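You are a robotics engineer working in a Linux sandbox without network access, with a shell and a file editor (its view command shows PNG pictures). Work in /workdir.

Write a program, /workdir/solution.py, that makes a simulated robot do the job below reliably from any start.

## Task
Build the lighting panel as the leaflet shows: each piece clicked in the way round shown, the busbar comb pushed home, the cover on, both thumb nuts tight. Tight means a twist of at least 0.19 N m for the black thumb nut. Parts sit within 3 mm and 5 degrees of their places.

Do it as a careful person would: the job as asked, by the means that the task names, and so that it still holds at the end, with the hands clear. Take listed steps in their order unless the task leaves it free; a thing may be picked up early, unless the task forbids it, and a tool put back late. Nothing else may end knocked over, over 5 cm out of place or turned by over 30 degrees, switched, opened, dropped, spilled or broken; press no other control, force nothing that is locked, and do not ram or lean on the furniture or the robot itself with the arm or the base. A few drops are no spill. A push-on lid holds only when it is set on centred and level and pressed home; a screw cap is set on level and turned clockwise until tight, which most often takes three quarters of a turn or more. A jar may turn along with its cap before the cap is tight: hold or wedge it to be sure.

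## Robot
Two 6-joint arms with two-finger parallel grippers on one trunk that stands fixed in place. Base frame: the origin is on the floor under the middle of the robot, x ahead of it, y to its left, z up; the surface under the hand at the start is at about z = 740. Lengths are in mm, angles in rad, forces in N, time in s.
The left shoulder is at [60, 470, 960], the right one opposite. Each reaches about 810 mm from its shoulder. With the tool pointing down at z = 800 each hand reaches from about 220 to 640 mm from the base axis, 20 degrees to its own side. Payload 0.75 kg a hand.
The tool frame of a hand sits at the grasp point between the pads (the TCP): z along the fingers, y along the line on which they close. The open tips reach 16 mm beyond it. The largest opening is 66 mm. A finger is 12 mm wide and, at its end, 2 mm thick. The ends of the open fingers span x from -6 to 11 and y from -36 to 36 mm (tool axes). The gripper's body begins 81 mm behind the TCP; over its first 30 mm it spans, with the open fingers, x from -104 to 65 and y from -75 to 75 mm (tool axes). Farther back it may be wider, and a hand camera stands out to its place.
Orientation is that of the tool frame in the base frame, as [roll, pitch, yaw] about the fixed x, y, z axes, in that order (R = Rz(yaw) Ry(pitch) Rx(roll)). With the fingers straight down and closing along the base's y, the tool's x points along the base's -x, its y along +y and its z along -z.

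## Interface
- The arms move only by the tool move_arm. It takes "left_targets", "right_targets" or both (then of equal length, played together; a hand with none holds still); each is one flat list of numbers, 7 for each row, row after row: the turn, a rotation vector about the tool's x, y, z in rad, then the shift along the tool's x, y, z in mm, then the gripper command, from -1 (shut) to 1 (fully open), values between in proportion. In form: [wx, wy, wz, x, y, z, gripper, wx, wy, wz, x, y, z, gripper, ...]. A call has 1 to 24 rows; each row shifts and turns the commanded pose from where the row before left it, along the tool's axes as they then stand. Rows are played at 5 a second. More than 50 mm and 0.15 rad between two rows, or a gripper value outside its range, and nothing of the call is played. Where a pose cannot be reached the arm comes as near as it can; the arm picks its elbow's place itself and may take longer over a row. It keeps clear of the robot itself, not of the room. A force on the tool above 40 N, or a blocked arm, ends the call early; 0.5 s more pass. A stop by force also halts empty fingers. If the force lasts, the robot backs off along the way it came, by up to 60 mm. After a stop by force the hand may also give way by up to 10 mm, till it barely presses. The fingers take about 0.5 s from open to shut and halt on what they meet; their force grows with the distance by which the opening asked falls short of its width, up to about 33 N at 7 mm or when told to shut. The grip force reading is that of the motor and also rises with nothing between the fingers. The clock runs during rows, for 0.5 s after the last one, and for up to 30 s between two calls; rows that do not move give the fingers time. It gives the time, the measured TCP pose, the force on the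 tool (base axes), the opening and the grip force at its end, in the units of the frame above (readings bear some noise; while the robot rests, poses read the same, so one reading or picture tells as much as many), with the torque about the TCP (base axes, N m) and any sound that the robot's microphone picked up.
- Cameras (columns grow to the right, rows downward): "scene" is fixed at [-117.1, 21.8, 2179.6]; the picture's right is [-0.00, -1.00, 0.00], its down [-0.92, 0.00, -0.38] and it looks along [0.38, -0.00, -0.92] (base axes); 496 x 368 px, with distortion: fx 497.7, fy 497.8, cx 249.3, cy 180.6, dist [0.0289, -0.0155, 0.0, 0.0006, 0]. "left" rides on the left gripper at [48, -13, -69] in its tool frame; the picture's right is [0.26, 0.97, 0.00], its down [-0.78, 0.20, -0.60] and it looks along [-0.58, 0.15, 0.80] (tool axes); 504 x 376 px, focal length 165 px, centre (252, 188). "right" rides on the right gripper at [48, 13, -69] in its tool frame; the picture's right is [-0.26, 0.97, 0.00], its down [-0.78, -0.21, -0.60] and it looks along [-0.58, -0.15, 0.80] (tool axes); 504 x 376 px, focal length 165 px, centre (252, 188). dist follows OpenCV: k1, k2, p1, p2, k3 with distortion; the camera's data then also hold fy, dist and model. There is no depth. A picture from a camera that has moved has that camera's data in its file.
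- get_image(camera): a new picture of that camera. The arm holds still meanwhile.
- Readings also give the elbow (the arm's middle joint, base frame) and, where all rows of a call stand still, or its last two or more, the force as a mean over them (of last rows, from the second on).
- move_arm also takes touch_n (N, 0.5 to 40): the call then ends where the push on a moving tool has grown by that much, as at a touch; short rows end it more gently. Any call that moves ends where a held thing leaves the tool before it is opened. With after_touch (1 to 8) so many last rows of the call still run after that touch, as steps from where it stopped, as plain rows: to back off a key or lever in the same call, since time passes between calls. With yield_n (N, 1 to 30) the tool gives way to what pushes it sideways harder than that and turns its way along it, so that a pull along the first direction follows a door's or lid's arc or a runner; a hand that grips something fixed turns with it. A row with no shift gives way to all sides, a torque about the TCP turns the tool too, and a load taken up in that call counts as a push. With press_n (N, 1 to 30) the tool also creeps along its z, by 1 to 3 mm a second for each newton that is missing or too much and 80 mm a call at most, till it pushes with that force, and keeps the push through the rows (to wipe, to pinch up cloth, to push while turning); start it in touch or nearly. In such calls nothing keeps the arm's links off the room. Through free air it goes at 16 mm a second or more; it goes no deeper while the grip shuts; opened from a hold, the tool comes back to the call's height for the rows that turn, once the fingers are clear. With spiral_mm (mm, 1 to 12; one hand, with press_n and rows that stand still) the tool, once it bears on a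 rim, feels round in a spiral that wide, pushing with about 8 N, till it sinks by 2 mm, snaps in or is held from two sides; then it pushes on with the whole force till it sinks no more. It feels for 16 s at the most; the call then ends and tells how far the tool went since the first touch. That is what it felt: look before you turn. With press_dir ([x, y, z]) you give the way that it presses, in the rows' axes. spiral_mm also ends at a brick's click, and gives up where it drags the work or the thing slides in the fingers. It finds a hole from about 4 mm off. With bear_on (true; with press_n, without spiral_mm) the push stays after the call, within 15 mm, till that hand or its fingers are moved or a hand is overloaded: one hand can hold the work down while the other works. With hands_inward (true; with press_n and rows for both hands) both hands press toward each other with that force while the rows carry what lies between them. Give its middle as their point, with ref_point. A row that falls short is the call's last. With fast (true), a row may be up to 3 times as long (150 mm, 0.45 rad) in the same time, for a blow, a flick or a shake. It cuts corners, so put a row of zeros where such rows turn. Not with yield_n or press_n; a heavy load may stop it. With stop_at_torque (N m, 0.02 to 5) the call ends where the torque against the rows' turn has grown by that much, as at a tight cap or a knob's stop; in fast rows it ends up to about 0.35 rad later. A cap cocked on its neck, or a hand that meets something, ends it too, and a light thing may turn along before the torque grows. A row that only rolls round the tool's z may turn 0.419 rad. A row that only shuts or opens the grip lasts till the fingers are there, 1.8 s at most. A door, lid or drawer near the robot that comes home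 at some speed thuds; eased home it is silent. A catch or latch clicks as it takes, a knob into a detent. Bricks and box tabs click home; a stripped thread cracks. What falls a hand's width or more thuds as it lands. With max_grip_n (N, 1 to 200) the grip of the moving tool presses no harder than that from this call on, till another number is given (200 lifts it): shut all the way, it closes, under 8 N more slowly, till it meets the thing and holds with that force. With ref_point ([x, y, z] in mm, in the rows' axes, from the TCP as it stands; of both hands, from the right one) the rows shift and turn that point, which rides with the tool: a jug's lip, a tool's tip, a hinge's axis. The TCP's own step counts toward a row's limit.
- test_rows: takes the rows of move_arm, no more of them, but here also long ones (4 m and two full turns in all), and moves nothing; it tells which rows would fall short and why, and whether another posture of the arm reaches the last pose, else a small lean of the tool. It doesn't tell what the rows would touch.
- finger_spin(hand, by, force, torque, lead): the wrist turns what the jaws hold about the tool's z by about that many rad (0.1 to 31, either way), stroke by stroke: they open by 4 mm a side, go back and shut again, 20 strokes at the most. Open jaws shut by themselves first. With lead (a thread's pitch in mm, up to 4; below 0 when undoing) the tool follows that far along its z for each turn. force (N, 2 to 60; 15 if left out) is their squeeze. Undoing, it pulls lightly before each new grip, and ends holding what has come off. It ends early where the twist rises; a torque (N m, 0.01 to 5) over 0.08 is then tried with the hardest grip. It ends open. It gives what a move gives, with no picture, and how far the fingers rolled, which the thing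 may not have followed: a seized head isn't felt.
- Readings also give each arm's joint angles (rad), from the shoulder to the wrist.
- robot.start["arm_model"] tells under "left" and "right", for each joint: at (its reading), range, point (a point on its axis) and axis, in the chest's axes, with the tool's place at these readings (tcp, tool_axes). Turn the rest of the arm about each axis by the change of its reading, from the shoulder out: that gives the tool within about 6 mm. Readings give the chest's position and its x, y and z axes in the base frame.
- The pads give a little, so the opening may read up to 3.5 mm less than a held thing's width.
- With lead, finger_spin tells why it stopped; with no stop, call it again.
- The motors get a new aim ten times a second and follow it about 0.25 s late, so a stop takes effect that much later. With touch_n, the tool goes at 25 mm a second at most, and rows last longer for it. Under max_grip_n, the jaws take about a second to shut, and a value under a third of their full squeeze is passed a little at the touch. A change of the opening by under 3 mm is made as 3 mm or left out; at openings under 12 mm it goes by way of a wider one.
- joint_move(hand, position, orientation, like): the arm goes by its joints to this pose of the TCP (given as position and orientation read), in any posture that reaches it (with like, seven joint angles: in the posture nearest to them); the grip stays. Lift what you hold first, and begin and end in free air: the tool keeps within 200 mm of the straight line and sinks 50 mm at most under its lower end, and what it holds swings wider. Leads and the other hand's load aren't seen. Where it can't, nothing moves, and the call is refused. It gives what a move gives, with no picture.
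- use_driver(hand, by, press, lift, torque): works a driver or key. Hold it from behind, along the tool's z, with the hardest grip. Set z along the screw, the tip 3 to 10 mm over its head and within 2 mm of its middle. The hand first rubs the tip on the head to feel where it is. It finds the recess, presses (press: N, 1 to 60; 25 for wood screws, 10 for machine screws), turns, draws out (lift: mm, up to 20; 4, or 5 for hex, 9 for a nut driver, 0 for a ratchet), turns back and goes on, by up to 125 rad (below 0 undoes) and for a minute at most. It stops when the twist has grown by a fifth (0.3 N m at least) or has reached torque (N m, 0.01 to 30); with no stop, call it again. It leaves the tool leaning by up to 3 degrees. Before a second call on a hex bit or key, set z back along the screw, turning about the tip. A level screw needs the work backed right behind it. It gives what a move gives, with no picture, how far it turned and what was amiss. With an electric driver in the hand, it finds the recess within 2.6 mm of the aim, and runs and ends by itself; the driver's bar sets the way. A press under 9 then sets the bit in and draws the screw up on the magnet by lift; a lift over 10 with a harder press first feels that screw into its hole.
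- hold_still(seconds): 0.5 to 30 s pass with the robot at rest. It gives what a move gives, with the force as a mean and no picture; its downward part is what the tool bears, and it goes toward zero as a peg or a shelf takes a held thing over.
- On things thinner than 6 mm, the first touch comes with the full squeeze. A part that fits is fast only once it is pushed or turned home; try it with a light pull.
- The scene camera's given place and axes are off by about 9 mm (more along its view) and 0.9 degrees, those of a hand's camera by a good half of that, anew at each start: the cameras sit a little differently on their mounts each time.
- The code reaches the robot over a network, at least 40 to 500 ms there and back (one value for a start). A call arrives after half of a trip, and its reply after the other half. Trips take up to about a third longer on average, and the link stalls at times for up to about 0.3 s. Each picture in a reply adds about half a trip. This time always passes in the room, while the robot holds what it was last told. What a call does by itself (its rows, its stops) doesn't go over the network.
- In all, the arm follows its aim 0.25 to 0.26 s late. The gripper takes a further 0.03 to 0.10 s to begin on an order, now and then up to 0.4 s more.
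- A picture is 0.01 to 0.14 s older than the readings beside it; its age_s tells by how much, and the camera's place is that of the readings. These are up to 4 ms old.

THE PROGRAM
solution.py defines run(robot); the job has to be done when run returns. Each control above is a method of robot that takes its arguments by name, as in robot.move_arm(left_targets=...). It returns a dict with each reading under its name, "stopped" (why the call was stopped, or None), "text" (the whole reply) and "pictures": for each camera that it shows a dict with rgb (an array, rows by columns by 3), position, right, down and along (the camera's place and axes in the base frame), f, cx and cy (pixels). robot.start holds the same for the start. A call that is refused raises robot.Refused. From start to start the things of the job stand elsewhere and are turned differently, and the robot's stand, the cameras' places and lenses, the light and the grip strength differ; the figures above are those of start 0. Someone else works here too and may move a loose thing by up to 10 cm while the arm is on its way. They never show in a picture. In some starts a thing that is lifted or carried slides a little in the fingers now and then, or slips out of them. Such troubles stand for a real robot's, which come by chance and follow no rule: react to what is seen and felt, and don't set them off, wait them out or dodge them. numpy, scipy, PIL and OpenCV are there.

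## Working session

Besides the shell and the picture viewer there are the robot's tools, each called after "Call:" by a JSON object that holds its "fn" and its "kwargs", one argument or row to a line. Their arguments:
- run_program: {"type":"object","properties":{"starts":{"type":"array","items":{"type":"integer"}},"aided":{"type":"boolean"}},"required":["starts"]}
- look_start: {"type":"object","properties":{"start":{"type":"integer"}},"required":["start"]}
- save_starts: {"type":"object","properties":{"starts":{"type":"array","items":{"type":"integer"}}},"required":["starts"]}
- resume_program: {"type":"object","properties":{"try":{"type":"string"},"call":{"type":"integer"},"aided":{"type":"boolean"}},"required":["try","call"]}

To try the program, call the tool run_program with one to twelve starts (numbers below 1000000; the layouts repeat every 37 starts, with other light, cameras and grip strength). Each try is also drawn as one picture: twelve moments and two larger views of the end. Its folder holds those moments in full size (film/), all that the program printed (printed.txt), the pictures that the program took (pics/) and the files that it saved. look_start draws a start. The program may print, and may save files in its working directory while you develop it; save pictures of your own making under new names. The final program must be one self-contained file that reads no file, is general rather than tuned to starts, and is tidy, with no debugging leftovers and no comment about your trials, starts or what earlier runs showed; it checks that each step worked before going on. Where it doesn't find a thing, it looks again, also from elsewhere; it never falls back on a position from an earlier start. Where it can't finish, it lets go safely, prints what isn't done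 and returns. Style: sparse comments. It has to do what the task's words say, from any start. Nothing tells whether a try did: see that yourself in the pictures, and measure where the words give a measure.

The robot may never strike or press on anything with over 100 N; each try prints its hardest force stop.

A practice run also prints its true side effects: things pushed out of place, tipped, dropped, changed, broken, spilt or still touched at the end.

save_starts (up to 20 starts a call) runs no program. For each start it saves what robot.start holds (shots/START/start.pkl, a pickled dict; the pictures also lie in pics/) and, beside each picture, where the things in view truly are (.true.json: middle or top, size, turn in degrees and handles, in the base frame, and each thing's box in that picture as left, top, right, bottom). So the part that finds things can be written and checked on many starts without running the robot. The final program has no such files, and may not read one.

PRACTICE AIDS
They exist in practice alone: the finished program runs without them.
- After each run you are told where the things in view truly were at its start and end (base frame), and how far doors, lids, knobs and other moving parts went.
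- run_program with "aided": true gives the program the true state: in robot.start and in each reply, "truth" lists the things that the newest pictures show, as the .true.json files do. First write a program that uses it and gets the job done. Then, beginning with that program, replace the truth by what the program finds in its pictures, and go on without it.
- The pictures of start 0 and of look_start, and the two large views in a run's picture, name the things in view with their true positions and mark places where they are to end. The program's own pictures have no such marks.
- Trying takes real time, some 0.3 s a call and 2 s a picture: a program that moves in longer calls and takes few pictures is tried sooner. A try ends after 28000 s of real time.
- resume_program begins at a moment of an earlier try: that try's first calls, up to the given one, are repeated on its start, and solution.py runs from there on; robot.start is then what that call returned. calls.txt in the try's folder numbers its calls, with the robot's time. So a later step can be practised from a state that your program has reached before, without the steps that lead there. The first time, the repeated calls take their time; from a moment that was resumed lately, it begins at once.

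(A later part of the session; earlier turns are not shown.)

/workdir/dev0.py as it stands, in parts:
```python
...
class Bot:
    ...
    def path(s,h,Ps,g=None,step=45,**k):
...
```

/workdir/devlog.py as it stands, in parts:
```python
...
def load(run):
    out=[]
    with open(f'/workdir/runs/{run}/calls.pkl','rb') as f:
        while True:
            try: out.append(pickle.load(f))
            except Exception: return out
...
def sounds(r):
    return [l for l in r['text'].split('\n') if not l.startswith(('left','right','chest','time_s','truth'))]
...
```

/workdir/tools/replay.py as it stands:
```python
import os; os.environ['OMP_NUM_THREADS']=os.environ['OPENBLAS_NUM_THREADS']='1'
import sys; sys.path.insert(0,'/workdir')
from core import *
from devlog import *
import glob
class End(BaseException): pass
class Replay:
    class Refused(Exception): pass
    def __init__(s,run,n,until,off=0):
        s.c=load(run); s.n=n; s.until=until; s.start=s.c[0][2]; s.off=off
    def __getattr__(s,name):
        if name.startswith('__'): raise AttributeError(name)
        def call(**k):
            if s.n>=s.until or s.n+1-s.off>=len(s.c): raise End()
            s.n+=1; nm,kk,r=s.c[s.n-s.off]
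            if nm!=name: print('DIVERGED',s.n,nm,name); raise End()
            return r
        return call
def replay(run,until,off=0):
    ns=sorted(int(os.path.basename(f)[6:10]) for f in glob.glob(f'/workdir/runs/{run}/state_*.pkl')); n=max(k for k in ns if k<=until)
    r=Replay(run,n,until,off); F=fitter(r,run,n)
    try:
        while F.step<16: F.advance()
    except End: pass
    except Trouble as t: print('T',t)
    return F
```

```bash
cd /workdir; cat src/65_find.py; cat tools/verify.py; cat tools/ed.py
```

```text
# ---------------------------------------------------------------- finding things

COARSE = 2.6
ON_BENCH = spread((4, 4, 1.2), (0.4, 0.4, 3))
LEAFLET = Shape([(-222, 222, -8, 6, 0, 316, WHITE)])
FAMILY = {kind: (kind,) for kind, _ in STEPS} | {
    kind: family for family in ((MAIN, TRIP, TIMER), (GREEN_BREAKER, YELLOW_BREAKER, BLUE_BREAKER)) for kind in family}
CLUES = [(WHITE, 45, 0.3, [COVER]), (WHITE, 9, 0.3, [TIMER, YELLOW_BREAKER, BLANK]), (BLUE, 6, 0.15, [NEUTRAL, BLUE_BREAKER]),
         (GREEN, 6, 0.15, [EARTH, GREEN_BREAKER]), (YELLOW, 6, 0.15, [YELLOW_BREAKER]), (BLACK, 7, 0.3, [STOP, NUT]),
         (COPPER, 9, 0.02, [COMB])]


class Thing:
    """A loose part; votes hold the evidence for each of its variants, grain that of its best picture."""

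    def __init__(self, kind, pose):
        self.kind, self.pose = kind, pose
        self.votes, self.grain, self.looks = np.zeros(len(variants(kind, pose))).reshape(len(FAMILY[kind]), -1), np.inf, 0

    @property
    def shape(self):
        return self.kind.shape

    @property
    def middle(self):
        return apply(self.pose, self.shape.centre)

    @property
    def margin(self):
        return np.inf if self.votes.size < 2 else np.diff(np.sort(self.votes.ravel()))[-1]

    @property
    def doubt(self):
        lies_flat = norm(self.pose - settled(self.kind, self.pose)) < 1e-3 and apply(self.pose, self.shape.corners)[:, 2].min() < TABLE + 1
        return ON_BENCH if lies_flat else spread(3, 3)

    def vote(self, view, others, close=False):
        """Adds the evidence of a view's colours, and of its edges if it is a close one."""
        if self.margin < (np.inf if close else 1500):
            votes = [weigh([view], kind.shape, pose, others, 5000).gain
                     + (25 * Fit(view, kind.shape, pose, spread(0.5, 0.5), others).support if close else 0)
                     for kind, pose in variants(self.kind, self.pose)]
            self.votes += np.reshape(votes, self.votes.shape)

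    def become(self, kind):
        """Takes a kind of its family, the way round that has the most votes."""
        self.kind, votes = kind, self.votes[FAMILY[kind].index(kind)]
        if votes[-1] > votes[0] + 25:
            self.pose, self.votes = self.pose @ HALF_TURN, self.votes[:, ::-1].copy()


def likeness(seen, colour):
    """How well hues agree with colours, from 0 to 1."""
    want = hues(np.asarray(colour, np.float32))
    vivid = np.maximum(np.hypot(want[..., 1] - 0.15, 2 * want[..., 2]) - 0.25, 0)
    bright, warm, green = np.moveaxis(seen - want, -1, 0)
    warm = warm / (np.where(warm < 0, 0.11, 0.065) + 0.3 * vivid + 0.18 * np.clip(4.8 - want[..., 0], 0, 1))
    return np.exp(-0.5 * ((bright / np.where(bright < 0, 0.5, 0.35)) ** 2 + warm ** 2 + (green / (0.04 + 0.15 * vivid)) ** 2))


def explained(seen, colour, owner):
    """How well hues agree with what the rays meet; the bench has planks of several shades."""
    bright, warm, green = np.moveaxis(seen, -1, 0)
    warm = warm - np.clip(warm, 0.28 + 0.3 * np.clip(5.05 - bright, 0, 0.3), 0.55)
    bench = np.exp(-0.5 * ((np.minimum(bright - 4.9, 0) / 0.45) ** 2 + (np.maximum(bright - 5.3, 0) / 0.12) ** 2
                           + (warm / 0.05) ** 2 + ((green - 0.02) / 0.04) ** 2))
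    return np.where(owner < 0, 0.85 * bench, likeness(seen, colour))


def patch(view, shape, pose, count):
    """Points over what a view shows of a shape: pixels, depths, colours and the area that each stands for."""
    box, depth = view.project(apply(pose, shape.corners))
    lo, hi = np.clip([box.min(0), box.max(0)], -150, view.size + 149)
    pitch = max(1.0, np.sqrt(np.prod(hi - lo) / count))
    px = np.mgrid[lo[0] + pitch / 2:hi[0]:pitch, lo[1] + pitch / 2:hi[1]:pitch].reshape(2, -1).T
    depth, colour, owner = cast([(shape, pose)], view.pose[:3, 3], view.rays(px[:len(px) * (depth.max() > 0)]))
    k = np.flatnonzero(owner == 0)
    return px[k], depth[k], colour[k], pitch * pitch


Weight = collections.namedtuple('Weight', 'gain agreement lead shown')


def weigh(views, shape, pose, others, count=800):
    """The pixels that a shape explains better than the other things do. Per pixel in view, how well and how much better
    it explains them. The share of it that is in view."""
    own = rival = seen = whole = 1e-6
    for view in views:
        px, depth, colour, area = patch(view, shape, pose, count)
        behind, *backdrop = cast(others, view.pose[:3, 3], view.rays(px))
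        hue, shown = view.sample(px, view.hue), area * (view.free(px, 0) & (behind > depth - 3))
        own, rival = own + likeness(hue, colour) @ shown, rival + explained(hue, *backdrop) @ shown
        seen, whole = seen + shown.sum(), whole + area * len(px) + 1
    return Weight(own - rival, own / seen, (own - rival) / seen, seen / whole)


class Backdrop:
    """The depth of the known things in a view, and how well they and the bare bench explain each pixel."""

    def __init__(self, view, things):
        grid = np.moveaxis(np.mgrid[0.5:view.size[1]:2, 0.5:view.size[0]:2][::-1], 0, -1)
        depth, colour, owner = (cv2.resize(np.float32(v).reshape(*grid.shape[:2], -1), view.hidden.shape[::-1], interpolation=0)
                                for v in cast(things, view.pose[:3, 3], view.rays(grid.reshape(-1, 2))))
        self.view, self.depth = view, depth
        self.like = np.float32(explained(view.hue, colour, owner))
        self.covered = cv2.dilate(np.uint8(owner >= 0), np.ones((5, 5), np.uint8)) > 0

    def gains(self, px, depth, colour):
        """How much better these colours explain the pixels."""
        seen = self.view.free(px, 0) & (self.view.sample(px, self.depth) > depth - 8)
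        return (likeness(self.view.sample(px, self.view.hue), colour) - self.view.sample(px, self.like)) * seen

    def slide(self, shape, pose, shifts):
        """The gains of a shape at a pose after each of these shifts."""
        view = self.view
        px, depth, colour, area = patch(view, shape, pose, 220)
        pts = view.pose[:3, 3] + view.rays(px) * depth[:, None]
        return self.gains(*view.project(pts + shifts[:, None]), colour).sum(1) * area


def find_leaflet(sightings):
    """The leaflet's pose in the base's frame, by its print; sightings are (view, the base's pose in it)."""
    x, z = np.mgrid[-204:205:12, 8:301:12].reshape(2, -1)
    ink = 0.35 * (np.abs((x + 70) % 134 - 67) < 46) * (np.abs((z - 8) % 88 - 44) < 27) * (z < 270)
    ink = ink * np.where((x < -70) & (z > 180), 3, 1) + 0.45 * (x < 24) * (z > 280)
    pts, best = np.c_[x, 0 * x, z], np.array([0.0, 250, 0])
    for reach, step in (((144, 80, 12), (16, 16, 4)), ((18, 24, 4), (6, 6, 2))):
        tries = best + np.array(list(itertools.product(*[range(-r, r + 1, s) for r, s in zip(reach, step)])))
        poses = np.array([frame(rot(Z * a * DEG) @ rot(X * -0.5), (x, y, 0)) for x, y, a in tries])
        score = 0
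        for view, base in sightings:
            px, depth = view.project(spanned(base @ poses, pts))
            seen = view.free(px) & (depth > 0)
            count = seen.sum(1) + 1e-6
            a, b = (seen * (v - (seen * v).sum(1)[:, None] / count[:, None]) for v in (-view.sample(px, view.hue[..., 0]), ink))
            score = score + np.sqrt(count) * (a * b).sum(1) / np.sqrt((a * a).sum(1) * (b * b).sum(1) + 1)
        best = tries[score.argmax()]
    return poses[score.argmax()]


def colour_cast(views, base):
    """Gains that would give the base its known colours."""
    misses = []
    for view in views:
        px, _, colour, _ = patch(view, BASE, base, 3000)
        misses.append((hues(colour) - view.sample(px, view.hue))[view.free(px) & (colour[:, 0] > 100)])
    return np.exp(1.12 * np.linalg.solve(HUE, np.median(np.vstack([np.zeros(3), *misses]), axis=0)))


def settled(kind, pose):
    """The nearest pose in which a part lies flat on the bench, unless it leans or lies on something else."""
    k, middle = np.abs(pose[2, :3]).argmax(), apply(pose, kind.shape.centre)
    up = pose[:3, k] * np.sign(pose[2, k])
    flat = kind.resting(rot(np.cross(up, Z) * np.arccos(min(up[2], 1)) / max(norm(up[:2]), 1e-9)) @ pose[:3, :3], middle)
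    return flat if middle[2] - apply(flat, kind.shape.centre)[2] < 5 and up[2] > np.cos(5 * DEG) else pose


def variants(kind, pose):
    """The parts that share a body with this one, each both ways round."""
    return [(other, pose @ turn) for other in FAMILY[kind] for turn in (np.eye(4), HALF_TURN)[:1 + (len(kind.turns) == 1)]]


def plausible(kind, share, weight, slack=1.0):
    return share > kind.clarity * slack and weight.agreement > 0.4 * slack and weight.lead > 0.2 * (slack - 0.9)


def disc(radius, steps=7):
    grid = np.mgrid[-steps:steps + 1, -steps:steps + 1, 0:1].reshape(3, -1).T * radius / steps
    return grid[np.linalg.norm(grid, axis=1) < 1.05 * radius]


def guesses(backdrop, px, kinds):
    """Kinds and rough poses on the bench that may explain a pixel and what lies round it."""
    found = []
    for kind in kinds:
        shifts = disc(0.7 * kind.shape.radius + 5)
        for R in kind.rests[:2]:
            middle = backdrop.view.on_plane(px, apply(kind.resting(R, X), kind.shape.centre)[2])[0]
            turns = (0,) if kind is NUT else range(0, 180 if R is FLAT[0] and len(kind.turns) > 1 else 360, 15)
            poses = [kind.resting(rot(Z * a * DEG) @ R, middle) for a in turns]
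            gains = np.array([backdrop.slide(kind.shape, pose, shifts) for pose in poses])
            best = gains.max(1)
            peaks = np.flatnonzero((best >= np.roll(best, 1)) & (best >= np.roll(best, -1)))
            found += [(best[k], kind, shifted(poses[k], shifts[gains[k].argmax()])) for k in peaks[np.argsort(-best[peaks])[:2]]]
    most = max(gain for gain, _, _ in found)
    return [(kind, pose) for gain, kind, pose in found if gain > 0.5 * most or kind is COMB]


def tumbles(kind):
    """Orientations all round, with those on a face among them."""
    if kind is NUT:
        ups = [(np.sin(a), 0, np.cos(a)) for a in np.arange(0, 181, 15) * DEG]
    else:
        ups = [(np.sin(a) * np.cos(b), np.sin(a) * np.sin(b), np.cos(a)) for a in np.arange(0, 41 if kind is COVER else 181, 18) * DEG
               for b in np.linspace(0, 2 * np.pi, max(1, 4 * round(5 * np.sin(a))), False) if b < 6.28 / len(kind.turns)]
    tilts = [Rotation.align_vectors([Z], [up])[0].as_matrix() for up in ups]
    return [rot(Z * a * DEG) @ R for R in tilts for a in range(0, 360, 18)]


class Relief:
    """The heights of the things round a place."""

    def __init__(self, things, middle, radius):
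        self.corner, steps = middle[:2] - radius, np.arange(0, 2 * radius, 2.0)
        self.places = np.dstack([*np.meshgrid(steps + self.corner[0], steps + self.corner[1], indexing='ij'), np.zeros((len(steps),) * 2)])
        eye = np.r_[middle[:2], 2e4]
        depth = cast(things, eye, (self.places.reshape(-1, 3) - eye) / 2e4)[0]
        self.places[..., 2] = cv2.dilate(2e4 - depth.reshape(len(steps), -1), np.ones((2, 2)))

    def drop(self, pts, shifts):
        """Sets the heights of level shifts so that the points come to lie on the things."""
        i, j = (np.clip((pts[:, k] + shifts[:, k, None] - self.corner[k]) / 2, 0, len(self.places) - 1).astype(int) for k in (0, 1))
        return np.c_[shifts[:, :2], (self.places[i, j, 2] - pts[:, 2]).max(1)]


def fallen_guesses(kind, backdrops, relief, middle):
    """Rough poses, any way up, in which a part would lie near a place and explain the views."""
    pts, shifts, found = skin(kind.shape, max(5, kind.shape.radius / 15)), disc(0.5 * kind.shape.radius + 8, 5), []
    for R in tumbles(kind):
        pose = frame(R, middle - R @ kind.shape.centre)
        lower = apply(pose, pts)
        moves = relief.drop(lower[lower[:, 2] < middle[2] + 3], shifts)
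        found.append((backdrops[0].slide(kind.shape, pose, moves), pose, moves))
    found = sorted(found, key=lambda f: -f[0].max())[:max(100, len(found) // 5)]
    found = [(gains + sum(b.slide(kind.shape, pose, moves) for b in backdrops[1:]), pose, moves) for gains, pose, moves in found]
    poses = [shifted(pose, moves[gains.argmax()]) for gains, pose, moves in sorted(found, key=lambda f: -f[0].max())]
    flat = [pose for pose in poses if np.abs(pose[2, :3]).max() > 0.999]
    return poses[:14] + flat[:8]


def fit_all(views, shape, pose, cov, others):
    """The pose that suits several views, and the mean share of its edges that they show."""
    for _ in range(2):
        fits = []
        for view in views:
            fits.append(Fit(view, shape, pose, cov, others))
            if fits[-1].share > 0.25:
                pose, cov = fits[-1].pose, np.linalg.inv(np.linalg.inv(cov) + fits[-1].info / 4) + spread(1.0, 0.7)
    return pose, np.average([fit.share for fit in fits], weights=[fit.edges.weight.sum() + 1e-6 for fit in fits])


def lookalikes(thing, view):
    """Other kinds and poses that would show much the same outline."""
    kind, pose = thing.kind, thing.pose
    if thing.doubt is not ON_BENCH or kind in (NUT, COVER):
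        return []
    if len(FAMILY[kind]) == 1:
        turned = twisted(pose, np.r_[0, 0, 0, Z * np.pi], apply(pose, (kind.shape.lo[0] + kind.shape.hi[0]) / 2))
        return [(kind, turned)] * int(kind is COMB or pose[2, 2] < 0.9) + [(kind, pose @ frame(p=X * x)) for x in (-36, -18, 18, 36) if kind is COMB]
    if abs(pose[2, 1]) > 0.1:
        return []
    other = YELLOW_BREAKER if kind in FAMILY[TIMER] else TIMER
    if abs(pose[2, 0]) < 0.9:
        return [(other, pose @ frame(p=X * x)) for x in (-9, 9)]
    top = view.project(thing.middle + Z * kind.shape.bounds[1, 0])[0]
    return [(other, other.resting(pose[:3, :3], view.on_plane(top, TABLE + 2 * other.shape.bounds[1, 0])[0]))]


def clash(kind, pose, things):
    return clearance(apply(pose, kind.flesh)[None], 0.0, things, 0)[0] < -3


from replay import *
import re
def check(run):
    c=load(run); last={}; stops=[]; snd=collections.Counter()
    for i,(nm,k,r) in enumerate(c):
        seen=collections.defaultdict(list)
        for t in truth(r): seen[t['name']].append(t)
        for n,ts in seen.items(): last.setdefault(n,[]).extend(ts)
        for w in re.findall(r'heard: ([^\n]*)',r.get('text','')): snd[w[:14]]+=1
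        if r.get('stopped') and 'force' in r['stopped']: stops.append(i)
    base=[v for n,v in last.items() if 'base' in n][0][-1]; B=frame(rot(Z*-np.pi/2),np.r_[base['centre'][:2],TABLE]); out=[]
    for kind,at in STEPS:
        want=np.array(at)+kind.shape.centre; best=None
        for t in reversed(last.get(kind.name,[])):
            e=apply(inv(B),t['centre'])-want
            if norm(e[:2])<(8.9 if len([1 for k,_ in STEPS if k is kind])>1 else 1e9): best=(e,t); break
        if not best: out.append(kind.name+' never'); continue
        e,t=best; n=len(kind.turns); dy=0 if kind is NUT else (t['yaw']+90+180/n)%(360/n)-180/n
        if norm(e)>2.0 or abs(dy)>2 or t['tilt']>2: out.append('%s %s yaw %d tilt %d'%(kind.name,e.round(1),dy,t['tilt']))
    print(run,len(c)-1,'calls %.0fs'%[r['time_s'] for _,_,r in c if 'time_s' in r][-1],dict(snd),'stops',stops,out)
if __name__=='__main__':
    for a in sys.argv[1:]:
        for d in sorted(glob.glob('/workdir/runs/'+a+'*')): check(os.path.basename(d))
def sub(fn,a,b):
    fn='/workdir/'+fn; s=open(fn).read(); assert s.count(a)==1,(fn,a,s.count(a)); open(fn,'w').write(s.replace(a,b))
def cut(fn,a,b,new):
    fn='/workdir/'+fn; s=open(fn).read(); i=s.index(a); j=s.index(b,i) if b else len(s); open(fn,'w').write(s[:i]+new+s[j:])
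```

```bash
cd /workdir; sed -n 95,216p src/40_view.py; cat devlog.py | head -120
```

```text
        pts = lines[line, 0] + along[:, None] * (lines[line, 1] - lines[line, 0])
        normal = (pb - pa)[j] @ [[0, 1], [-1, 0]] / length[j, None]
        z = (pts - eye) @ R[:, 2]
        things = [(shape, pose), *others]
        seen = np.flatnonzero(cast(things, eye, view.rays(px))[0] > z - 0.4)
        sides = cast(things, eye, view.rays(np.r_[px[seen] + 1.1 * normal[seen], px[seen] - 1.1 * normal[seen]]))
        plus, minus = sides[1].reshape(2, -1, 3)
        jump = (plus - minus) @ TINT.T
        strong = np.linalg.norm(jump, axis=1) > 14
        i = seen[strong]
        self.view, self.pts, self.px, self.normal = view, pts[i], px[i], normal[i]
        self.even = 1 / np.sqrt(1 + np.bincount(line[i], minlength=1)[line[i]] / 8)
        self.contrast = np.linalg.norm(jump[strong], axis=1)
        self.jump = jump[strong] / self.contrast[:, None]
        self.weight = np.minimum(length[j] / count[j] / 2.5, step / 2.5)[i] * np.minimum(self.contrast / 45, 1)
        self.weight *= np.where(self.pts[:, 2] < TABLE + 1.0, 0.5, 1)
        self.centre = apply(pose, shape.centre)
        m = np.c_[self.normal * view.f, -((self.px - view.centre) * self.normal).sum(1)] / z[i, None] @ R.T
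        self.J = np.c_[m, np.cross(self.pts - self.centre, m)]

    def rate(self, d):
        """From slopes of the tint across the edges: their size the expected way, and their likeness (0 to 1)."""
        g = np.einsum('n...c,nc->n...', d, self.jump)
        side = np.sqrt(np.maximum((d * d).sum(-1) - g * g, 0))
        s = np.maximum(g - 0.5 * side - 1.5, 0)
        return g, s / (s + (3 + 0.1 * self.contrast).reshape(-1, *[1] * (g.ndim - 1)))

    def scan(self, reach):
        """Finds the likely edges within reach (pixels) of each point."""
        offsets = np.arange(-reach - 2, reach + 3.0)
        px = self.px[:, None] + offsets[:, None] * self.normal[:, None]
        t = self.view.sample(px, self.view.tint)
        g, like = self.rate(t[:, 2:] - t[:, :-2])
        mid = g[:, 1:-1]
        peak = (mid >= g[:, :-2]) & (mid > g[:, 2:]) & self.view.free(px[:, 2:-2], 1)
        self.like = like[:, 1:-1] * peak
        best = np.argsort(-self.like, axis=1)[:, :4]
        sub = 0.5 * (g[:, :-2] - g[:, 2:]) / np.minimum(g[:, :-2] - 2 * mid + g[:, 2:], -1e-6)
        self.found = np.take_along_axis(offsets[2:-2] + np.clip(sub, -0.5, 0.5), best, 1)
        self.sure = np.take_along_axis(self.like, best, 1)

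    def match(self, twist, scale):
        """Residual and weight of the best candidate of each point after this twist."""
        r = self.found - (self.J @ twist)[:, None]
        w = self.sure * np.exp(-0.5 * (r / scale) ** 2)
        i, k = np.arange(len(r)), w.argmax(1)
        return r[i, k], w[i, k] * self.weight

    def settle(self, twist, prior, bias, scales):
        """Robust least squares from a first twist; prior is an information matrix about -bias."""
        for scale in scales:
            r, w = self.match(twist, scale)
            w = w * self.even
            H = self.J.T @ (self.J * (w / (2 * scale * scale))[:, None])
            twist = twist + np.linalg.solve(H + prior, self.J.T @ (w * r) / (2 * scale * scale) - prior @ (twist + bias))
        return twist, H


class Fit:
    """The pose that best lays a shape's edges on a picture, from a guess with covariance cov about its centre."""

    def __init__(self, view, shape, pose, cov, others=()):
        cov = cov + spread(0.02, 0.02)
        prior, root = np.linalg.inv(cov), np.linalg.cholesky(cov)
        self.pose, self.twist, self.info, self.share, self.support = pose, np.zeros(6), np.zeros((6, 6)), 0.0, 0.0
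        rng = np.random.default_rng(0)
        for stage in range(4):
            e = self.edges = Edges(view, shape, self.pose, others)
            if e.weight.sum() < 3:
                self.share = self.support = 0.0
                return
            sigma = float(np.percentile(np.linalg.norm(e.J @ root, axis=1), 80)) * (1, 0.35, 0, 0)[stage]
            reach = int(np.clip(3 * sigma + 2, 3, 30))
            e.scan(reach)
            starts = [np.zeros(6)]
            if sigma > 1:
                tries = rng.normal(size=(3000, 6)) @ root.T * (1.15, 0.4)[stage]
                blur = cv2.GaussianBlur(e.like.astype(np.float32), (2 * reach + 1, 1), max(0.8, sigma / 4), borderType=0)
                i = np.arange(0, len(e.J), 1 + len(e.J) // 400)
                at = np.clip(np.rint(e.J[i] @ tries.T).astype(int) + reach, 0, 2 * reach)
                starts += list(tries[np.argsort(-((e.weight * e.even)[i] @ blur[i[:, None], at]))[:12]])
            scales = np.r_[np.geomspace(max(1.2, sigma / 3), 0.8, 5), 0.7, 0.7]
            results = []
            for t in starts:
                t, H = e.settle(t, prior, self.twist, scales)
                results.append((e.match(t, 0.9)[1] @ e.even - 0.2 * (t + self.twist) @ prior @ (t + self.twist), t, H))
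            _, t, self.info = max(results, key=lambda r: r[0])
            self.pose = twisted(self.pose, t, e.centre)
            self.twist = gap(pose, self.pose, shape.centre)
            matched = e.match(t, 0.9)[1]
            cells = np.unique(np.rint(e.px / 2.5) @ [1, 1000], return_inverse=True)[1]
            self.share, self.support = matched.sum() / e.weight.sum(), (matched / np.bincount(cells)[cells]).sum()
            if sigma <= 1 and np.abs(e.J @ t).max() < 0.8 or self.share < 0.1:
                break


def sweep(view, shape, poses, radius, others=(), keep=3):
    """Slides each pose over the bench within radius; gives the best (score, pose) pairs."""
    results = []
    slopes = None
    for pose in poses:
        e = Edges(view, shape, pose, others, step=3.0)
        if e.weight.sum() < 3:
            continue
        i = np.arange(0, len(e.px), 1 + len(e.px) // 120)
        move = [view.project(e.pts[i] + d)[0] - e.px[i] for d in (X, Y)]
        scale = float(np.sqrt(np.median((move[0] ** 2 + move[1] ** 2).sum(1)) / 2))
        if slopes is None:
            blur = float(np.clip(0.035 * shape.radius * scale, 0.6, 2.5))
            smooth = cv2.GaussianBlur(view.tint, (0, 0), blur)
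            slopes = [cv2.Sobel(smooth, -1, a, 1 - a, ksize=1) * (0.6 + 0.5 * blur) * (view.hidden == 0)[..., None] for a in (1, 0)]
        pitch = max(1.4 * blur / scale, radius / 12)
        grid = np.mgrid[-radius:radius + 1e-6:pitch, -radius:radius + 1e-6:pitch].reshape(2, -1).T
        grid = grid[np.linalg.norm(grid, axis=1) <= radius * 1.1]
        px = e.px[i, None] + move[0][:, None] * grid[:, :1] + move[1][:, None] * grid[:, 1:]
        d = sum(view.sample(px, slopes[a]) * e.normal[i, a, None, None] for a in (0, 1))
        e.jump, e.contrast = e.jump[i], e.contrast[i]
        score = e.weight[i] @ (e.rate(d)[1] * view.free(px)) / (e.weight[i].sum() + 2)
        results.append((float(score.max()), shifted(pose, np.r_[grid[score.argmax()], 0])))
    return sorted(results, key=lambda r: -r[0])[:keep]


import sys, pickle, time, traceback, os, numpy as np, cv2
import core
np.set_printoptions(precision=2,suppress=True,linewidth=170)
class Logged:
    def __init__(s,robot,budget=500):
        s._r=robot; s.start=robot.start; s.Refused=robot.Refused; s.f=open('calls.pkl','wb'); pickle.dump(('start',{},robot.start),s.f); s.n=0; s.last=robot.start; s.budget=budget
    def __getattr__(s,name):
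        if name.startswith('__'): raise AttributeError(name)
        def call(**k):
            s.budget-=1
            if s.budget<0: raise SystemError('budget')
            r=getattr(s._r,name)(**k); s.n+=1; s.last=r; pickle.dump((name,k,r),s.f); s.f.flush(); return r
        return call
    def __reduce__(s): return (type(None),())
def load(run):
    out=[]
    with open(f'/workdir/runs/{run}/calls.pkl','rb') as f:
        while True:
            try: out.append(pickle.load(f))
            except Exception: return out
KINDS={k.name:k for k,_ in core.STEPS}
class P(pickle.Pickler):
    def persistent_id(s,o):
        if isinstance(o,Logged): return ('robot',)
        if isinstance(o,core.Grasps): return ('grasps',o.kind.name)
        if isinstance(o,core.Kind): return ('kind',o.name)
        if isinstance(o,core.Shape):
            for k in KINDS.values():
                if k.shape is o: return ('shape',k.name)
def save(b,tag=''):
    with open(f'state_{b.robot.n:04d}{tag}.pkl','wb') as f: P(f).dump(b)
def fitter(robot,run=None,n=0):
    F=core.Fitter.__new__(core.Fitter)
    if run is None: F.__init__(robot); return F
    b=F.bench=restore(run,n,robot); F.hands=core.Hands(b); F.grasps=core.functools.cache(lambda kind: core.Grasps(kind,b.arms.values()))
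    if b.used is None: b.open_up()
    b.panel=core.BASE
    b.lid=None
    for k,at in core.STEPS[:F.step]:
        if k is core.COVER: b.lid=core.frame(p=at)
        else: b.panel=b.panel.plus(k.shape,at)
    return F
def dump_views(first=0):
    os.makedirs('views',exist_ok=True)
    for i,(v,t) in enumerate(core.SHOW): cv2.imwrite('views/%03d.jpg'%(first+i),draw(v,t,2),[1,85])
    n=first+len(core.SHOW); core.SHOW.clear(); return n
class Tee:
    """full log to a file, short lines to stdout"""
    def __init__(s): s.o=sys.stdout; s.f=open('log.txt','w'); s.buf=''; sys.stdout=s
    def write(s,t):
        s.f.write(t); s.f.flush(); s.buf+=t
        while '\n' in s.buf:
            l,s.buf=s.buf.split('\n',1)
            if not l.startswith(' '): s.o.write(l[:200]+'\n')
    def flush(s): pass
def restore(run,n,robot=None):
    import glob
    class U(pickle.Unpickler):
        def persistent_load(s,i): return robot if i[0]=='robot' else None if i[0]=='grasps' else KINDS[i[1]] if i[0]=='kind' else KINDS[i[1]].shape
    b=U(open(glob.glob(f'/workdir/runs/{run}/state_{n:04d}*.pkl')[0],'rb')).load()
    if robot is not None: robot.n=n
    if isinstance(getattr(b,'used',None),list): b.used=cv2.convexHull(np.float32(b.used)) if b.used else None
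    if not isinstance(getattr(b,'lost',None),list): b.lost=[]
    return b
def truth(r):
    t=r.get('truth',[]); return t['things'] if isinstance(t,dict) else t
def sounds(r):
    return [l for l in r['text'].split('\n') if not l.startswith(('left','right','chest','time_s','truth'))]
def draw(view,things,s=2,flip=True):
    im=cv2.resize(np.clip(view.rgb,0,255).astype(np.uint8)[:,:,::-1],None,fx=s,fy=s,interpolation=cv2.INTER_CUBIC)
    for i,(sh,pose) in enumerate(things):
        e=core.Edges(view,sh,pose,things[:i]+things[i+1:])
        if not len(e.px): continue
        e.scan(3); r,w=e.match(np.zeros(6),0.9)
        for p,k in zip(e.px,w/e.weight): cv2.circle(im,tuple(np.rint((p+.5)*s-.5).astype(int).tolist()),0 if s<2 else 1,(0,255,0) if k>0.3 else (0,0,255),-1)
    return im[::-1,::-1].copy() if flip and view.hand!='scene' else im
def tile(ims,cols,fn='/workdir/v/a.png'):
    ims=list(ims); h=max(i.shape[0] for i in ims); w=max(i.shape[1] for i in ims)
    ims=[np.pad(i,((0,h-i.shape[0]),(0,w-i.shape[1]),(0,0))) for i in ims]
    while len(ims)%cols: ims.append(ims[0]*0)
    cv2.imwrite(fn,np.vstack([np.hstack(ims[k:k+cols]) for k in range(0,len(ims),cols)]))
def compare(b,T):
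    """things vs truth, after removing the common shift"""
    T=[t for t in T if t['name'] in KINDS]; out=[]; d=[]
    for t in T:
        c=np.array(t['centre']); th=min(b.loose,key=lambda x:np.linalg.norm(x.middle-c),default=None); d.append((t,th,th.middle-c))
    m=np.median([x[2] for x in d],axis=0); bad=[]
    for t,th,e in d:
        if np.linalg.norm(e-m)>9 or th.kind.name!=t['name']: bad.append((t['name'],th.kind.name,(e-m).round()))
    return f'{len(b.loose)} things, shift {m}, bad {bad}'
```

```bash
cd /workdir; ls runs | tail -12; grep -n "step 12" -A45 runs/047_start14/log.txt | cut -c1-170
```

```text
046_start21
046_start29
046_start4
046_start5
047_start11
047_start12
047_start13
047_start14
047_start15
047_start29
047_start5
047_start8
276: == step 12 busbar comb call 463 view 63 cpu 88
277-  takeL fitL 30 cost 1.93 call 463 tilt 0.0 room 9.64
278-   look 0.53 [652.2   0.9   0.2   1. ] [ 0.   0.2 -0.4 -0.   0.   0.1] 1727.37
279-   in [-0.1 -0.2 -0.1  0.1 -0.  -0.3] width 12.9 13.6
280-   wide 30.02 32.39
281-   held 0.42 0.42 0.42 [ 0.2 -0.3  0.5 -0.   0.  -0.3] 12.9 6213.37
282-  fitL 210 cost 0.59 call 473 tilt 0.09 room 44.57
283-   wide 50.61 50.44
284-   held 0.52 0.52 0.52 [ 0.5  0.  -0.6 -0.5 -0.   0.1] 12.9 13258.84
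285-   panel 0.55 [-0.2  0.5 -0.6 -0.   0.2 -0.1] miss [ 0.3  0.5 45.6  0.3 -0.5  0.2]
286-   hover [ 0  0 10] [-1.   0.3 10.3 -0.3  0.5 -0.1]
287-   wide 40.26 42.24
288-   held 0.47 0.47 0.47 [-0.1  0.   0.2  0.4  0.   0.1] 12.9 19497.08
289-   panel 0.5 [ 0.   0.9 -0.6 -0.1  0.  -0.1] miss [-0.8 -0.1 10.7 -0.5  1.  -0. ]
290-   hover [0. 0. 8.] [ 0.1 -0.1  8.6 -0.2  0.2  0. ]
291-   nudged [ 1.   0.8  4.6  0.2 -0.4 -0. ]
292-   bear 1.5 [ 0.   0.  -0.4] [-0.7 -0.2 -0.1 -0.1  0.1 -0. ] [-3.1  4.7  3.8]
293-   bear 1.5 [ 0.   0.  -5.1] [ 0.9  0.5 -0.3  0.1 -0.2  0. ] [-0.9  1.6  8.7]
294-   press left 0.52 [ 0.4 -0.  -1.5 -0.3  0.8 -0. ] [-4.  -0.6  1.  -0.3  0.1  0.1]
295-   pushed 8 [ 1.1 -4.8 -2.8] [ -2.4 -11.8   1.2]
296-   pushed 14 [ 0.8 -4.5 -3.7] [ -3.  -17.4   4.4]
297-497: the left arm was stopped: stopped in row 5 (left hand): the arm was blocked (hand on something outside); the commanded pose is now the measured one.
298-  drag inf call 499
299-   forget busbar comb [318.9 -21.1 761.4]
300-502: the busbar comb is not as it was.
301-  drag inf call 508
302-   look 0.35 [1491.3    0.5    0.4    1. ] [-0.  -0.1  0.4 -0.8  2.8 -0.4] 2800.86
303-   drag [-25.   0.   0.] [-0.8 -2.7  0.2 -0.2  0.1 -0.1] [-0.6  1.2  7.8]
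304-   dragged [-37.2  -4.5  -3.6  -1.    0.9   0.3] [ 2.6  4.4 -0.1]
305-  takeL passR fitR 63 cost 14.04 call 518 tilt 16.65 room 42.42
306-   look 0.32 [518.8   0.5   0.3   1. ] [ 4.4 -0.6  3.2  0.4 -4.8  0.1] 2800.86
307-   in [-0.5 -0.4 -0.3  0.7  0.5  0.1] width 0.0 13.6
308-   forget busbar comb [296.9 -24.8 771.2]
309-527: the fingers missed the busbar comb.
310-  drag inf call 533
311-   look 0.71 [2352.     0.8    0.8    0.9] [-0.8 -0.5 -1.   0.4  2.3  0.2] 1741.26
312-   drag [-25.   0.   0.] [-1.  -1.3  1.3  0.2 -0.4 -0.1] [-1.  -2.7  7.7]
313-   dragged [-30.   -3.   -2.5  -0.4  -0.3   0. ] [5.6 7.  1. ]
314-  drag 3.91 call 544
315-   look 0.61 [2460.4    0.8    0.8    1. ] [ -0.    0.    0.   -0.  -10.6  -0.2] 1741.26
316-   drag [ -0. -25.   0.] [-0.7 -1.8  2.1 -0.2 -0.1 -0. ] [-2.9 -2.8  9. ]
317-   dragged [ -0.4 -30.5   1.7  -0.9  -0.1  -0.4] [2.1 7.7 2.8]
318-  drag 4.46 call 554
319-   look 0.65 [2501.4    0.8    0.8    1. ] [-0.3 -0.2  0.6 -0.2 -1.8 -0. ] 1741.26
320-   drag [ -0. -25.   0.] [ 1.4  0.4  1.8 -0.  -0.3 -0.2] [ 1.7  2.  10.6]
321-   dragged [  2.2 -31.7   1.2  -1.1  -0.2  -0.6] [1.7 4.2 3.3]
--
345:step 12 call 607 cpu 167 wall 898 MB 557
```

```bash
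cd /workdir; grep -n "step 14" -A75 runs/047_start13/log.txt | cut -c1-150
```

```text
392: == step 14 black thumb nut call 740 view 97 cpu 237
393-  takeR setR takeL fitL 153 cost 4.41 call 740 tilt 0.0 room 86.52
394-   look 0.66 [565.1   0.7   0.7   1. ] [-2.5 -1.7 -0.3 -0.   0.  -0. ] inf
395-   in [-0.4  0.5 -0.7 -0.3  0.5  0.1] width 23.0 25.6
396-   held 0.6 0.66 0.66 [ 0.4  0.2 -1.6 -1.3  1.2  0. ] 23.0 inf
397-  setR takeL fitL 260 cost 3.84 call 749 tilt 1.2 room 73.59
398-   held 0.67 0.7 0.67 [ 0.2  0.  -0.2 -0.   0.   0. ] 23.0 inf
399-   down 3 [-3.  -1.  -0.3  0.4 -0.3  0.4] [-0.3  2.6 10.7]
400-  takeL fitL 153 cost 0.59 call 757 tilt 0.0 room 64.19
401-   forget black thumb nut [307.   -6.  748.6]
402-761: the black thumb nut is not as it was.
403-  takeL fitL 153 cost 0.58 call 761 tilt 0.0 room 82.99
404-   look 0.62 [566.1   0.7   0.7   1. ] [ 0.4  0.8 -0.3  0.   0.  -0.1] inf
405-   in [ 0.2 -0.9  0.9  0.3  0.2 -0.4] width 24.6 25.6
406-   held 0.56 0.6 0.56 [ 0.1  0.1 -0.4  0.   0.  -0. ] 24.6 inf
407-  fitL 260 cost 0.04 call 770 tilt 0.29 room 93.4
408-   held 0.55 0.59 0.55 [-0.   0.1  0.   0.   0.   0. ] 24.6 inf
409-   panel 0.6 [ 0.8  0.1 -0.9  0.1 -0.1 -0. ] miss [ 2.5  0.8 35.  -0.3  0.1 -0.6]
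410-   hover [ 0  0 26] [ 1.   0.7 25.9 -0.4  0.2 -0.5]
411-   wide 9.7 12.25
412-   held 0.55 0.58 0.55 [-0.1  0.1  0.  -0.   0.  -0. ] 24.6 inf
413-   panel 0.6 [ 0.7  0.4 -1.2  0.1 -0.1 -0.1] miss [ 1.2  0.7 26.2 -0.4  0.1 -0.5]
414-   hover [ 0.   0.  17.5] [-0.5 -0.4 17.5 -0.6  0.2 -0.5]
415-   nudged [-0.4 -0.1 12.8 -0.4  0.  -0.4]
416-   bear 1.5 [0.  0.  7.8] [-0.5 -0.6  5.4 -0.7  0.3 -0.5] [-1.7  0.6  8.6]
417-   bear 1.5 [0.  0.  0.4] [-0.5 -0.3  5.2 -0.6  0.3 -0.3] [-6.2  3.6 16.9]
418-   bear 1.5 [-0.5 -0.3  0.2] [-0.5 -0.3  5.2 -0.5  0.2 -0.3] [-3.3  2.2 16.5]
419-   stroke 0 [9.1 7.3 6.6] 23.3 [-1.3 -2.8  0.9]
420-   stroke 1 [3.  2.7 3.7] 23.2 [-0.3 -0.6 -0.2]
421-   stroke 2 [9.6 0.9 6.3] 24.1 [-0.5 -1.  -0.2]
422-   stroke 3 [13.  5.  6.] 24.7 [-0.8 -1.4 -0.2]
423-   stroke 4 [4.6 2.7 7.7] 24.8 [-0.1 -0.4  0.2]
424-   stroke 5 [9.1 5.6 5.7] 24.2 [-0.4 -1.  -0. ]
425-   stroke 6 [6.2 4.3 3.7] 23.0 [-0.6 -0.8 -0. ]
426-   stroke 7 [5.  8.  5.7] 23.2 [-0.5 -1.3  0.5]
427-   stroke 8 [8.2 5.6 5.5] 24.1 [-1.  -2.3  0.7]
428-   stroke 9 [11.7 11.1 13.5] 24.6 [-1.7 -3.7  1.6]
429-   stroke 10 [6.4 5.7 8. ] 24.8 [-0.4 -1.1  0.6]
430-   stroke 11 [8.  8.4 6.6] 24.6 [-0.9 -1.8  0.9]
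431-   stroke 12 [12.3  9.  12.6] 23.3 [-0.3 -0.4  0.7]
432-   stroke 13 [5.4 4.7 6.9] 23.2 [-0.7 -1.4  0.5]
433-   stroke 14 [7.5 0.8 9.5] 23.9 [-0.6 -1.6  0.4]
434-   stroke 15 [8.5 3.7 9.7] 24.6 [-0.5 -1.3  0.1]
435-   stroke 16 [1.9 6.8 8.8] 24.8 [-0.8 -1.9  0.7]
436-   stroke 17 [11.  10.1 12.6] 24.6 [-1.  -2.5  1. ]
437-   stroke 18 [6.6 8.9 3.5] 23.3 [-0.4 -0.5  0.8]
438-   stroke 19 [6.1 8.  7.3] 23.2 [-0.4 -0.9  0.4]
439-   stroke 20 [2.3 4.5 0.5] 24.1 [-0.5 -1.   0.4]
440-   stroke 21 [5.3 7.3 3.5] 24.7 [-0.5 -1.3  0.2]
441-   stroke 22 [ 7.5  4.9 10.1] 24.8 [-0.8 -1.2  0.3]
442-   stroke 23 [5.5 9.  7.1] 24.2 [-0.7 -1.8  1. ]
443-   stroke 24 [6.8 7.8 7.7] 23.2 [-0.8 -1.7  0.7]
444-   stroke 25 [7.7 4.1 3.3] 23.2 [-0.1 -0.7  1.1]
445-   stroke 26 [3.4 5.1 5.6] 23.3 [ 0.4  1.  -2.5]
446-   stroke 27 [ 7.6  2.1 10.6] 24.4 [-0.7 -1.8  0.7]
447-   stroke 28 [11.   5.1  8.8] 24.8 [-0.7 -1.3  0.8]
448-   stroke 29 [12.3  8.5  7.6] 24.8 [-0.6 -1.3  0.8]
449-   stroke 30 [7.  3.  2.6] 24.2 [-0.7 -1.4  0.5]
450-   stroke 31 [8.  9.8 9.5] 23.2 [-0.5 -0.5  0.5]
451-   stroke 32 [6.4 8.8 8.7] 23.2 [-1.4 -2.9  1.6]
452-   stroke 33 [5.4 3.1 6.8] 23.2 [-0.3 -0.7  0.4]
453-   stroke 34 [9.7 3.4 8.7] 24.1 [-0.4 -1.   0.9]
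454-   stroke 35 [ 5.8  5.5 10.6] 24.7 [-0.4 -1.3  0.9]
455-   stroke 36 [7.7 7.6 4.7] 24.8 [-0.3 -1.1  1.1]
456-   stroke 37 [ 5.2 10.3  6.9] 24.4 [-0.4 -0.9  1. ]
457-   stroke 38 [5.4 6.6 7.7] 23.2 [-0.8 -1.4  1.4]
458-   stroke 39 [2.  3.  5.5] 23.2 [-0.5 -1.1  1.2]
459-   stroke 40 [ 2.6 10.7 14.2] 23.2 [-1.3 -3.1  1.4]
460-   stroke 41 [ 8.8 10.4 22.1] 23.0 [-0.9 -1.5 -0.2]
461-   stroke 42 [-4.  31.2 33.7] 23.2 [ 0.1 -1.1  0. ]
462-   stroke 43 [20.2 -0.4 36.8] 23.2 [-0.1  0.7  0.1]
463-   placed 0.45 0.45 0.45 [550.4   0.8   0.6   1. ] [-1.5 -0.3  1.1  0.1  0.2 -0. ]
464- == step 15 black thumb nut call 1072 view 105 cpu 246
465-  takeR fitR 157 cost 2.65 call 1072 tilt 5.0 room 67.39
466-   look 0.68 [556.7   0.7   0.7   1. ] [ 0.6 -1.2 -0.2 -0.   0.  -0.2] inf
467-   in [ 0.6 -0.9  0.4  0.1 -0.2 -0.4] width 23.5 25.6
```

```bash
cd /workdir; sed -n 467,560p runs/047_start13/log.txt | grep -v stroke | cut -c1-150; cat tools/tr.py; cat tools/vw.py
```

```text
   in [ 0.6 -0.9  0.4  0.1 -0.2 -0.4] width 23.5 25.6
   held 0.61 0.64 0.61 [-0.1  0.3 -1.  -0.  -0.  -0. ] 23.5 inf
  fitR 260 cost 1.96 call 1080 tilt 5.01 room 18.96
   held 0.6 0.69 0.69 [ 0.2  0.3 -0.8 -1.9 -0.  -0. ] 23.5 inf
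   panel 0.66 [ 0.5 -0.4 -1.1 -0.  -0.  -0. ] miss [ 1.  -1.3 33.8 -0.  -2.2 -0.1]
   hover [ 0  0 26] [ 0.3  0.1 26.  -0.3 -0.2  0.1]
   held 0.69 0.71 0.69 [ 0.1  0.1 -0.2 -0.1  0.  -0. ] 23.5 inf
   panel 0.66 [ 0.4 -0.1 -1.3  0.  -0.   0. ] miss [ 0.5  0.2 26.2 -0.3 -0.3  0. ]
   hover [ 0.   0.  17.5] [ 0.7  0.4 17.9  0.1 -0.  -0.2]
   nudged [-0.4  1.6 15.   0.6  0.4 -0.2]
   bear 1.5 [ 0.  0. 10.] [-0.3  1.2 13.7  0.5  0.4 -0.2] [ 4.6  3.  10.7]
   wriggle [  1.1  -1.2   5.9  -2.9  -0.2 -22.2]
1092: the right arm was stopped: stopped in row 7 (right hand): the held thing left the tool; the commanded pose is now the measured one.
   forget black thumb nut [485.3 -65.1 805.4]
  takeL passR fitR 208 cost 15.65 call 1101 tilt 32.9 room 30.48
   look 0.48 [455.2   0.7   0.6   1. ] [-1.9 -0.8 -1.1  0.5  0.6 -0. ] inf
   in [ 2.4 -2.3  4.6  0.2  0.2 -0.5] width 22.9 25.6
   wide 5.03 12.7
   held 0.41 0.43 0.75 [  0.1   0.6   0.5 -31.2 -10.6   3.2] 22.6 inf
1112: the black thumb nut is not held as was thought.
  passR fitR 146 cost 12.09 call 1112 tilt 76.48 room 81.77
   held 0.58 0.61 0.58 [ 0.1 -0.8 -0.   0.  -0.   0. ] 22.6 inf
   in [ 0.1 -0.5 -0.3 -0.  -0.2  0. ] width 23.2 25.6
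   held 0.6 0.6 0.6 [-0.3  0.5 -0.1 -0.   0.   0. ] 23.2 inf
  fitR 260 cost 2.2 call 1126 tilt 5.04 room 17.36
   wide 5.76 7.71
   held 0.45 0.45 0.45 [-0.1 -0.   0.1  0.   0.   0. ] 23.2 inf
   panel 0.66 [ 0.6 -0.1 -0.8  0.  -0.1  0.1] miss [ 1.2 -0.7 37.2 -0.3 -0.2  0.1]
   hover [ 0  0 26] [-0.4  0.2 26.7 -0.3 -0.3  0.3]
   wide 5.92 7.75
   held 0.45 0.46 0.45 [ 0.   0.1 -0.2 -0.  -0.  -0. ] 23.2 inf
   panel 0.65 [ 0.7 -0.1 -1.1  0.  -0.1 -0. ] miss [-0.6  0.2 26.9 -0.3 -0.3  0.4]
   hover [ 0.   0.  17.5] [-0.4  0.4 18.8  0.   0.   0.4]
   nudged [ 0.8 -0.8 10.1  0.   0.   0.4]
   bear 1.5 [0.  0.  5.1] [ 1.7 -1.2  2.7 -0.2 -0.3  0.1] [-2.5 -3.7  1.2]
   bear 1.5 [ 0.   0.  -2.3] [ 1.2 -0.7 -3.6 -0.1 -0.1  0.1] [-4.  -4.3  3. ]
   bear 1.5 [ 0.   0.  -8.6] [ 0.9 -0.5 -4.  -0.2 -0.1  0.1] [-5.3 -5.3  7.9]
   bear 1.5 [ 0.9 -0.5 -9. ] [ 0.3 -0.5 -4.5 -0.1 -0.  -0. ] [ 2.3  2.4 10.8]
1173: the nut did not get tight.
  takeR fitR 157 cost 6.25 call 1173 tilt 5.0 room 17.42
   look 0.5 [559.9   0.7   0.6   1. ] [ 0.2 -0.1  0.3  2.2 -0.3  0.2] inf
   in [ 0.1 -0.1  0.7  1.  -1.  -0.2] width 24.8 25.6
1188: the nut did not get tight.
  takeR fitR 147 cost 6.2 call 1188 tilt 5.0 room 17.42
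   look 0.51 [548.5   0.7   0.6   1. ] [-0.2 -0.3 -0.1  1.6 -0.5  0.3] inf
   in [-0.4 -0.3 -0.8  0.6 -0.6 -0.1] width 24.7 25.6
1214: the nut did not get tight.
  takeR fitR 157 cost 9.21 call 1214 tilt 5.0 room 17.42
   look 0.49 [538.1   0.7   0.6   1. ] [ 0.5  0.   0.4  2.  -0.1  0.1] inf
   in [ 0.1 -0.4  0.8 -0.1 -0.   0.2] width 24.4 25.6
1229: the nut did not get tight.
FAILED  recent call last):
. File "solution.py", line 13, in run
.   F.advance(); save(F.bench,'_%d'%F.step); nv=dump_views(nv)
.   ~~~~~~~~~^^
. File "/workdir/core.py", line 2429, in advance
.   raise Trouble('the %s could not be fitted' % kind.name)
core.Trouble: the black thumb nut could not be fitted

step 15 call 1229 cpu 264 wall 1543 MB 452
from replay import *
run,name,a,b=sys.argv[1],sys.argv[2],int(sys.argv[3]),int(sys.argv[4]); c=load(run); prev=None
for i in range(a,min(b,len(c))):
    r=c[i][2]; t=[(x['centre'],x['yaw'],x['tilt']) for x in truth(r) if name in x['name']]
    hand=[h for h in HANDS if h+'_targets' in c[i][1]]
    if t!=prev or len(sys.argv)>5: print(i,c[i][0],t,*[(h[0],np.round(r[h+'_position']).tolist(),r[h+'_width']) for h in hand])
    prev=t
import sys,cv2; sys.path.insert(0,'/workdir')
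from devlog import tile
run=sys.argv[1]; s=float(sys.argv[2]); cols=int(sys.argv[3])
tile([cv2.putText(cv2.resize(cv2.imread(f'/workdir/runs/{run}/views/{int(i):03d}.jpg'),None,fx=s,fy=s,interpolation=cv2.INTER_AREA),i,(5,20),0,.7,(0,255,255),2) for i in sys.argv[4:]],cols)
```

```bash
cd /workdir; export OMP_NUM_THREADS=1 OPENBLAS_NUM_THREADS=1; python tools/tr.py 047_start13 "nut" 1084 1130; python - <<'E'
import sys; sys.path.insert(0,'tools')
from replay import *
c=load('047_start13')
for i in range(1088,1096): 
    r=c[i][2]; print(i,c[i][0],r.get('stopped'),r.get('right_width'),r.get('right_position'),r.get('right_ft_force'),sounds(r)[:2])
E
ls runs/047_start13/views | tail -22 | tr '\n' ' '
```

```text
1084 move_arm [([474.0, -54.0, 828.0], -77.0, 2), ([475.0, 204.0, 802.0], -22.0, 0)] ('r', [475.0, -62.0, 846.0], 23.5)
1085 move_arm [([475.0, -54.0, 829.0], -77.0, 2), ([475.0, 204.0, 802.0], -22.0, 0)] ('r', [476.0, -62.0, 847.0], 23.5)
1087 move_arm [([476.0, -54.0, 821.0], -77.0, 2), ([475.0, 204.0, 802.0], -22.0, 0)] ('r', [476.0, -63.0, 838.0], 23.5)
1089 move_arm [([477.0, -53.0, 818.0], -77.0, 3), ([475.0, 204.0, 802.0], -22.0, 0)] ('r', [477.0, -62.0, 835.0], 23.5)
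1090 move_arm [([476.0, -53.0, 816.0], -77.0, 3), ([475.0, 204.0, 802.0], -22.0, 0)] ('r', [476.0, -62.0, 834.0], 23.5)
1091 move_arm [([475.0, -54.0, 808.0], -96.0, 0), ([475.0, 204.0, 802.0], -22.0, 0)] ('r', [474.0, -63.0, 827.0], 23.2)
1092 move_arm [([475.0, -54.0, 808.0], -93.0, 0), ([475.0, 204.0, 802.0], -22.0, 0)] ('r', [482.0, -74.0, 825.0], 0.0)
1111 move_arm [([475.0, -56.0, 829.0], -94.0, 1), ([475.0, 204.0, 802.0], -22.0, 0)] ('l', [472.0, -53.0, 849.0], 22.6)
1112 get_image [([476.0, -56.0, 829.0], -94.0, 1), ([475.0, 204.0, 802.0], -22.0, 0)]
1113 move_arm [([376.0, -36.0, 928.0], -162.0, 94), ([475.0, 204.0, 802.0], -22.0, 0)] ('l', [368.0, -17.0, 927.0], 22.7)
1114 move_arm [([378.0, -9.0, 949.0], -51.0, 107), ([475.0, 204.0, 802.0], -22.0, 0)] ('l', [368.0, 10.0, 944.0], 22.6)
1116 move_arm [([378.0, -8.0, 949.0], -51.0, 107), ([475.0, 204.0, 802.0], -22.0, 0)] ('r', [369.0, -54.0, 968.0], 40.0)
1119 move_arm [([378.0, -7.0, 950.0], -51.0, 107), ([475.0, 204.0, 802.0], -22.0, 0)] ('r', [371.0, -24.0, 958.0], 40.0)
1121 move_arm [([378.0, -7.0, 949.0], -49.0, 106), ([475.0, 204.0, 802.0], -22.0, 0)] ('r', [372.0, -10.0, 957.0], 23.2)
1122 move_arm [([378.0, -6.0, 949.0], -48.0, 105), ([475.0, 204.0, 802.0], -22.0, 0)] ('l', [369.0, 11.0, 945.0], 22.7)
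1123 move_arm [([378.0, -6.0, 950.0], -48.0, 105), ([475.0, 204.0, 802.0], -22.0, 0)] ('l', [369.0, 12.0, 945.0], 36.6)
1125 move_arm [([378.0, -6.0, 949.0], -48.0, 105), ([475.0, 204.0, 802.0], -22.0, 0)] ('l', [60.0, 230.0, 1110.0], 36.6)
1127 move_arm [([475.0, -54.0, 844.0], 23.0, 175), ([475.0, 204.0, 802.0], -22.0, 0)] ('r', [476.0, -60.0, 854.0], 23.2)
1129 move_arm [([477.0, -52.0, 834.0], 23.0, 174), ([475.0, 204.0, 802.0], -22.0, 0)] ('r', [478.0, -58.0, 843.0], 23.2)
1088 move_arm None 23.5 [475.8, -62.6, 838.5] [5.1, 4.7, -0.5] []
1089 move_arm None 23.5 [476.7, -61.7, 835.4] [4.8, 4.2, 0.1] []
1090 move_arm None 23.5 [476.3, -61.8, 834.1] [4.6, 3.0, 10.7] []
1091 move_arm None 23.2 [474.2, -62.7, 826.6] [-4.7, -3.3, 0.2] []
1092 move_arm stopped in row 7 (right hand): the held thing left the tool; the commanded pose is now the measured one 0.0 [481.7, -74.5, 825.1] [-0.5, -0.5, -0.2] ['stopped in row 7 (right hand): the held thing left the tool; the commanded pose is now the measured one']
1093 move_arm None 0.0 [481.7, -74.5, 825.1] [1.0, 0.7, 0.2] []
1094 move_arm None 0.0 [478.8, -77.7, 841.4] [0.1, 0.6, -3.3] []
1095 joint_move None 0.0 [479.0, -77.0, 842.8] [3.0, 2.2, 0.1] []
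096.jpg 097.jpg 098.jpg 099.jpg 100.jpg 101.jpg 102.jpg 103.jpg 104.jpg 105.jpg 106.jpg 107.jpg 108.jpg 109.jpg 110.jpg 111.jpg 112.jpg 113.jpg 114.jpg 115.jpg 116.jpg 117.jpg 
```

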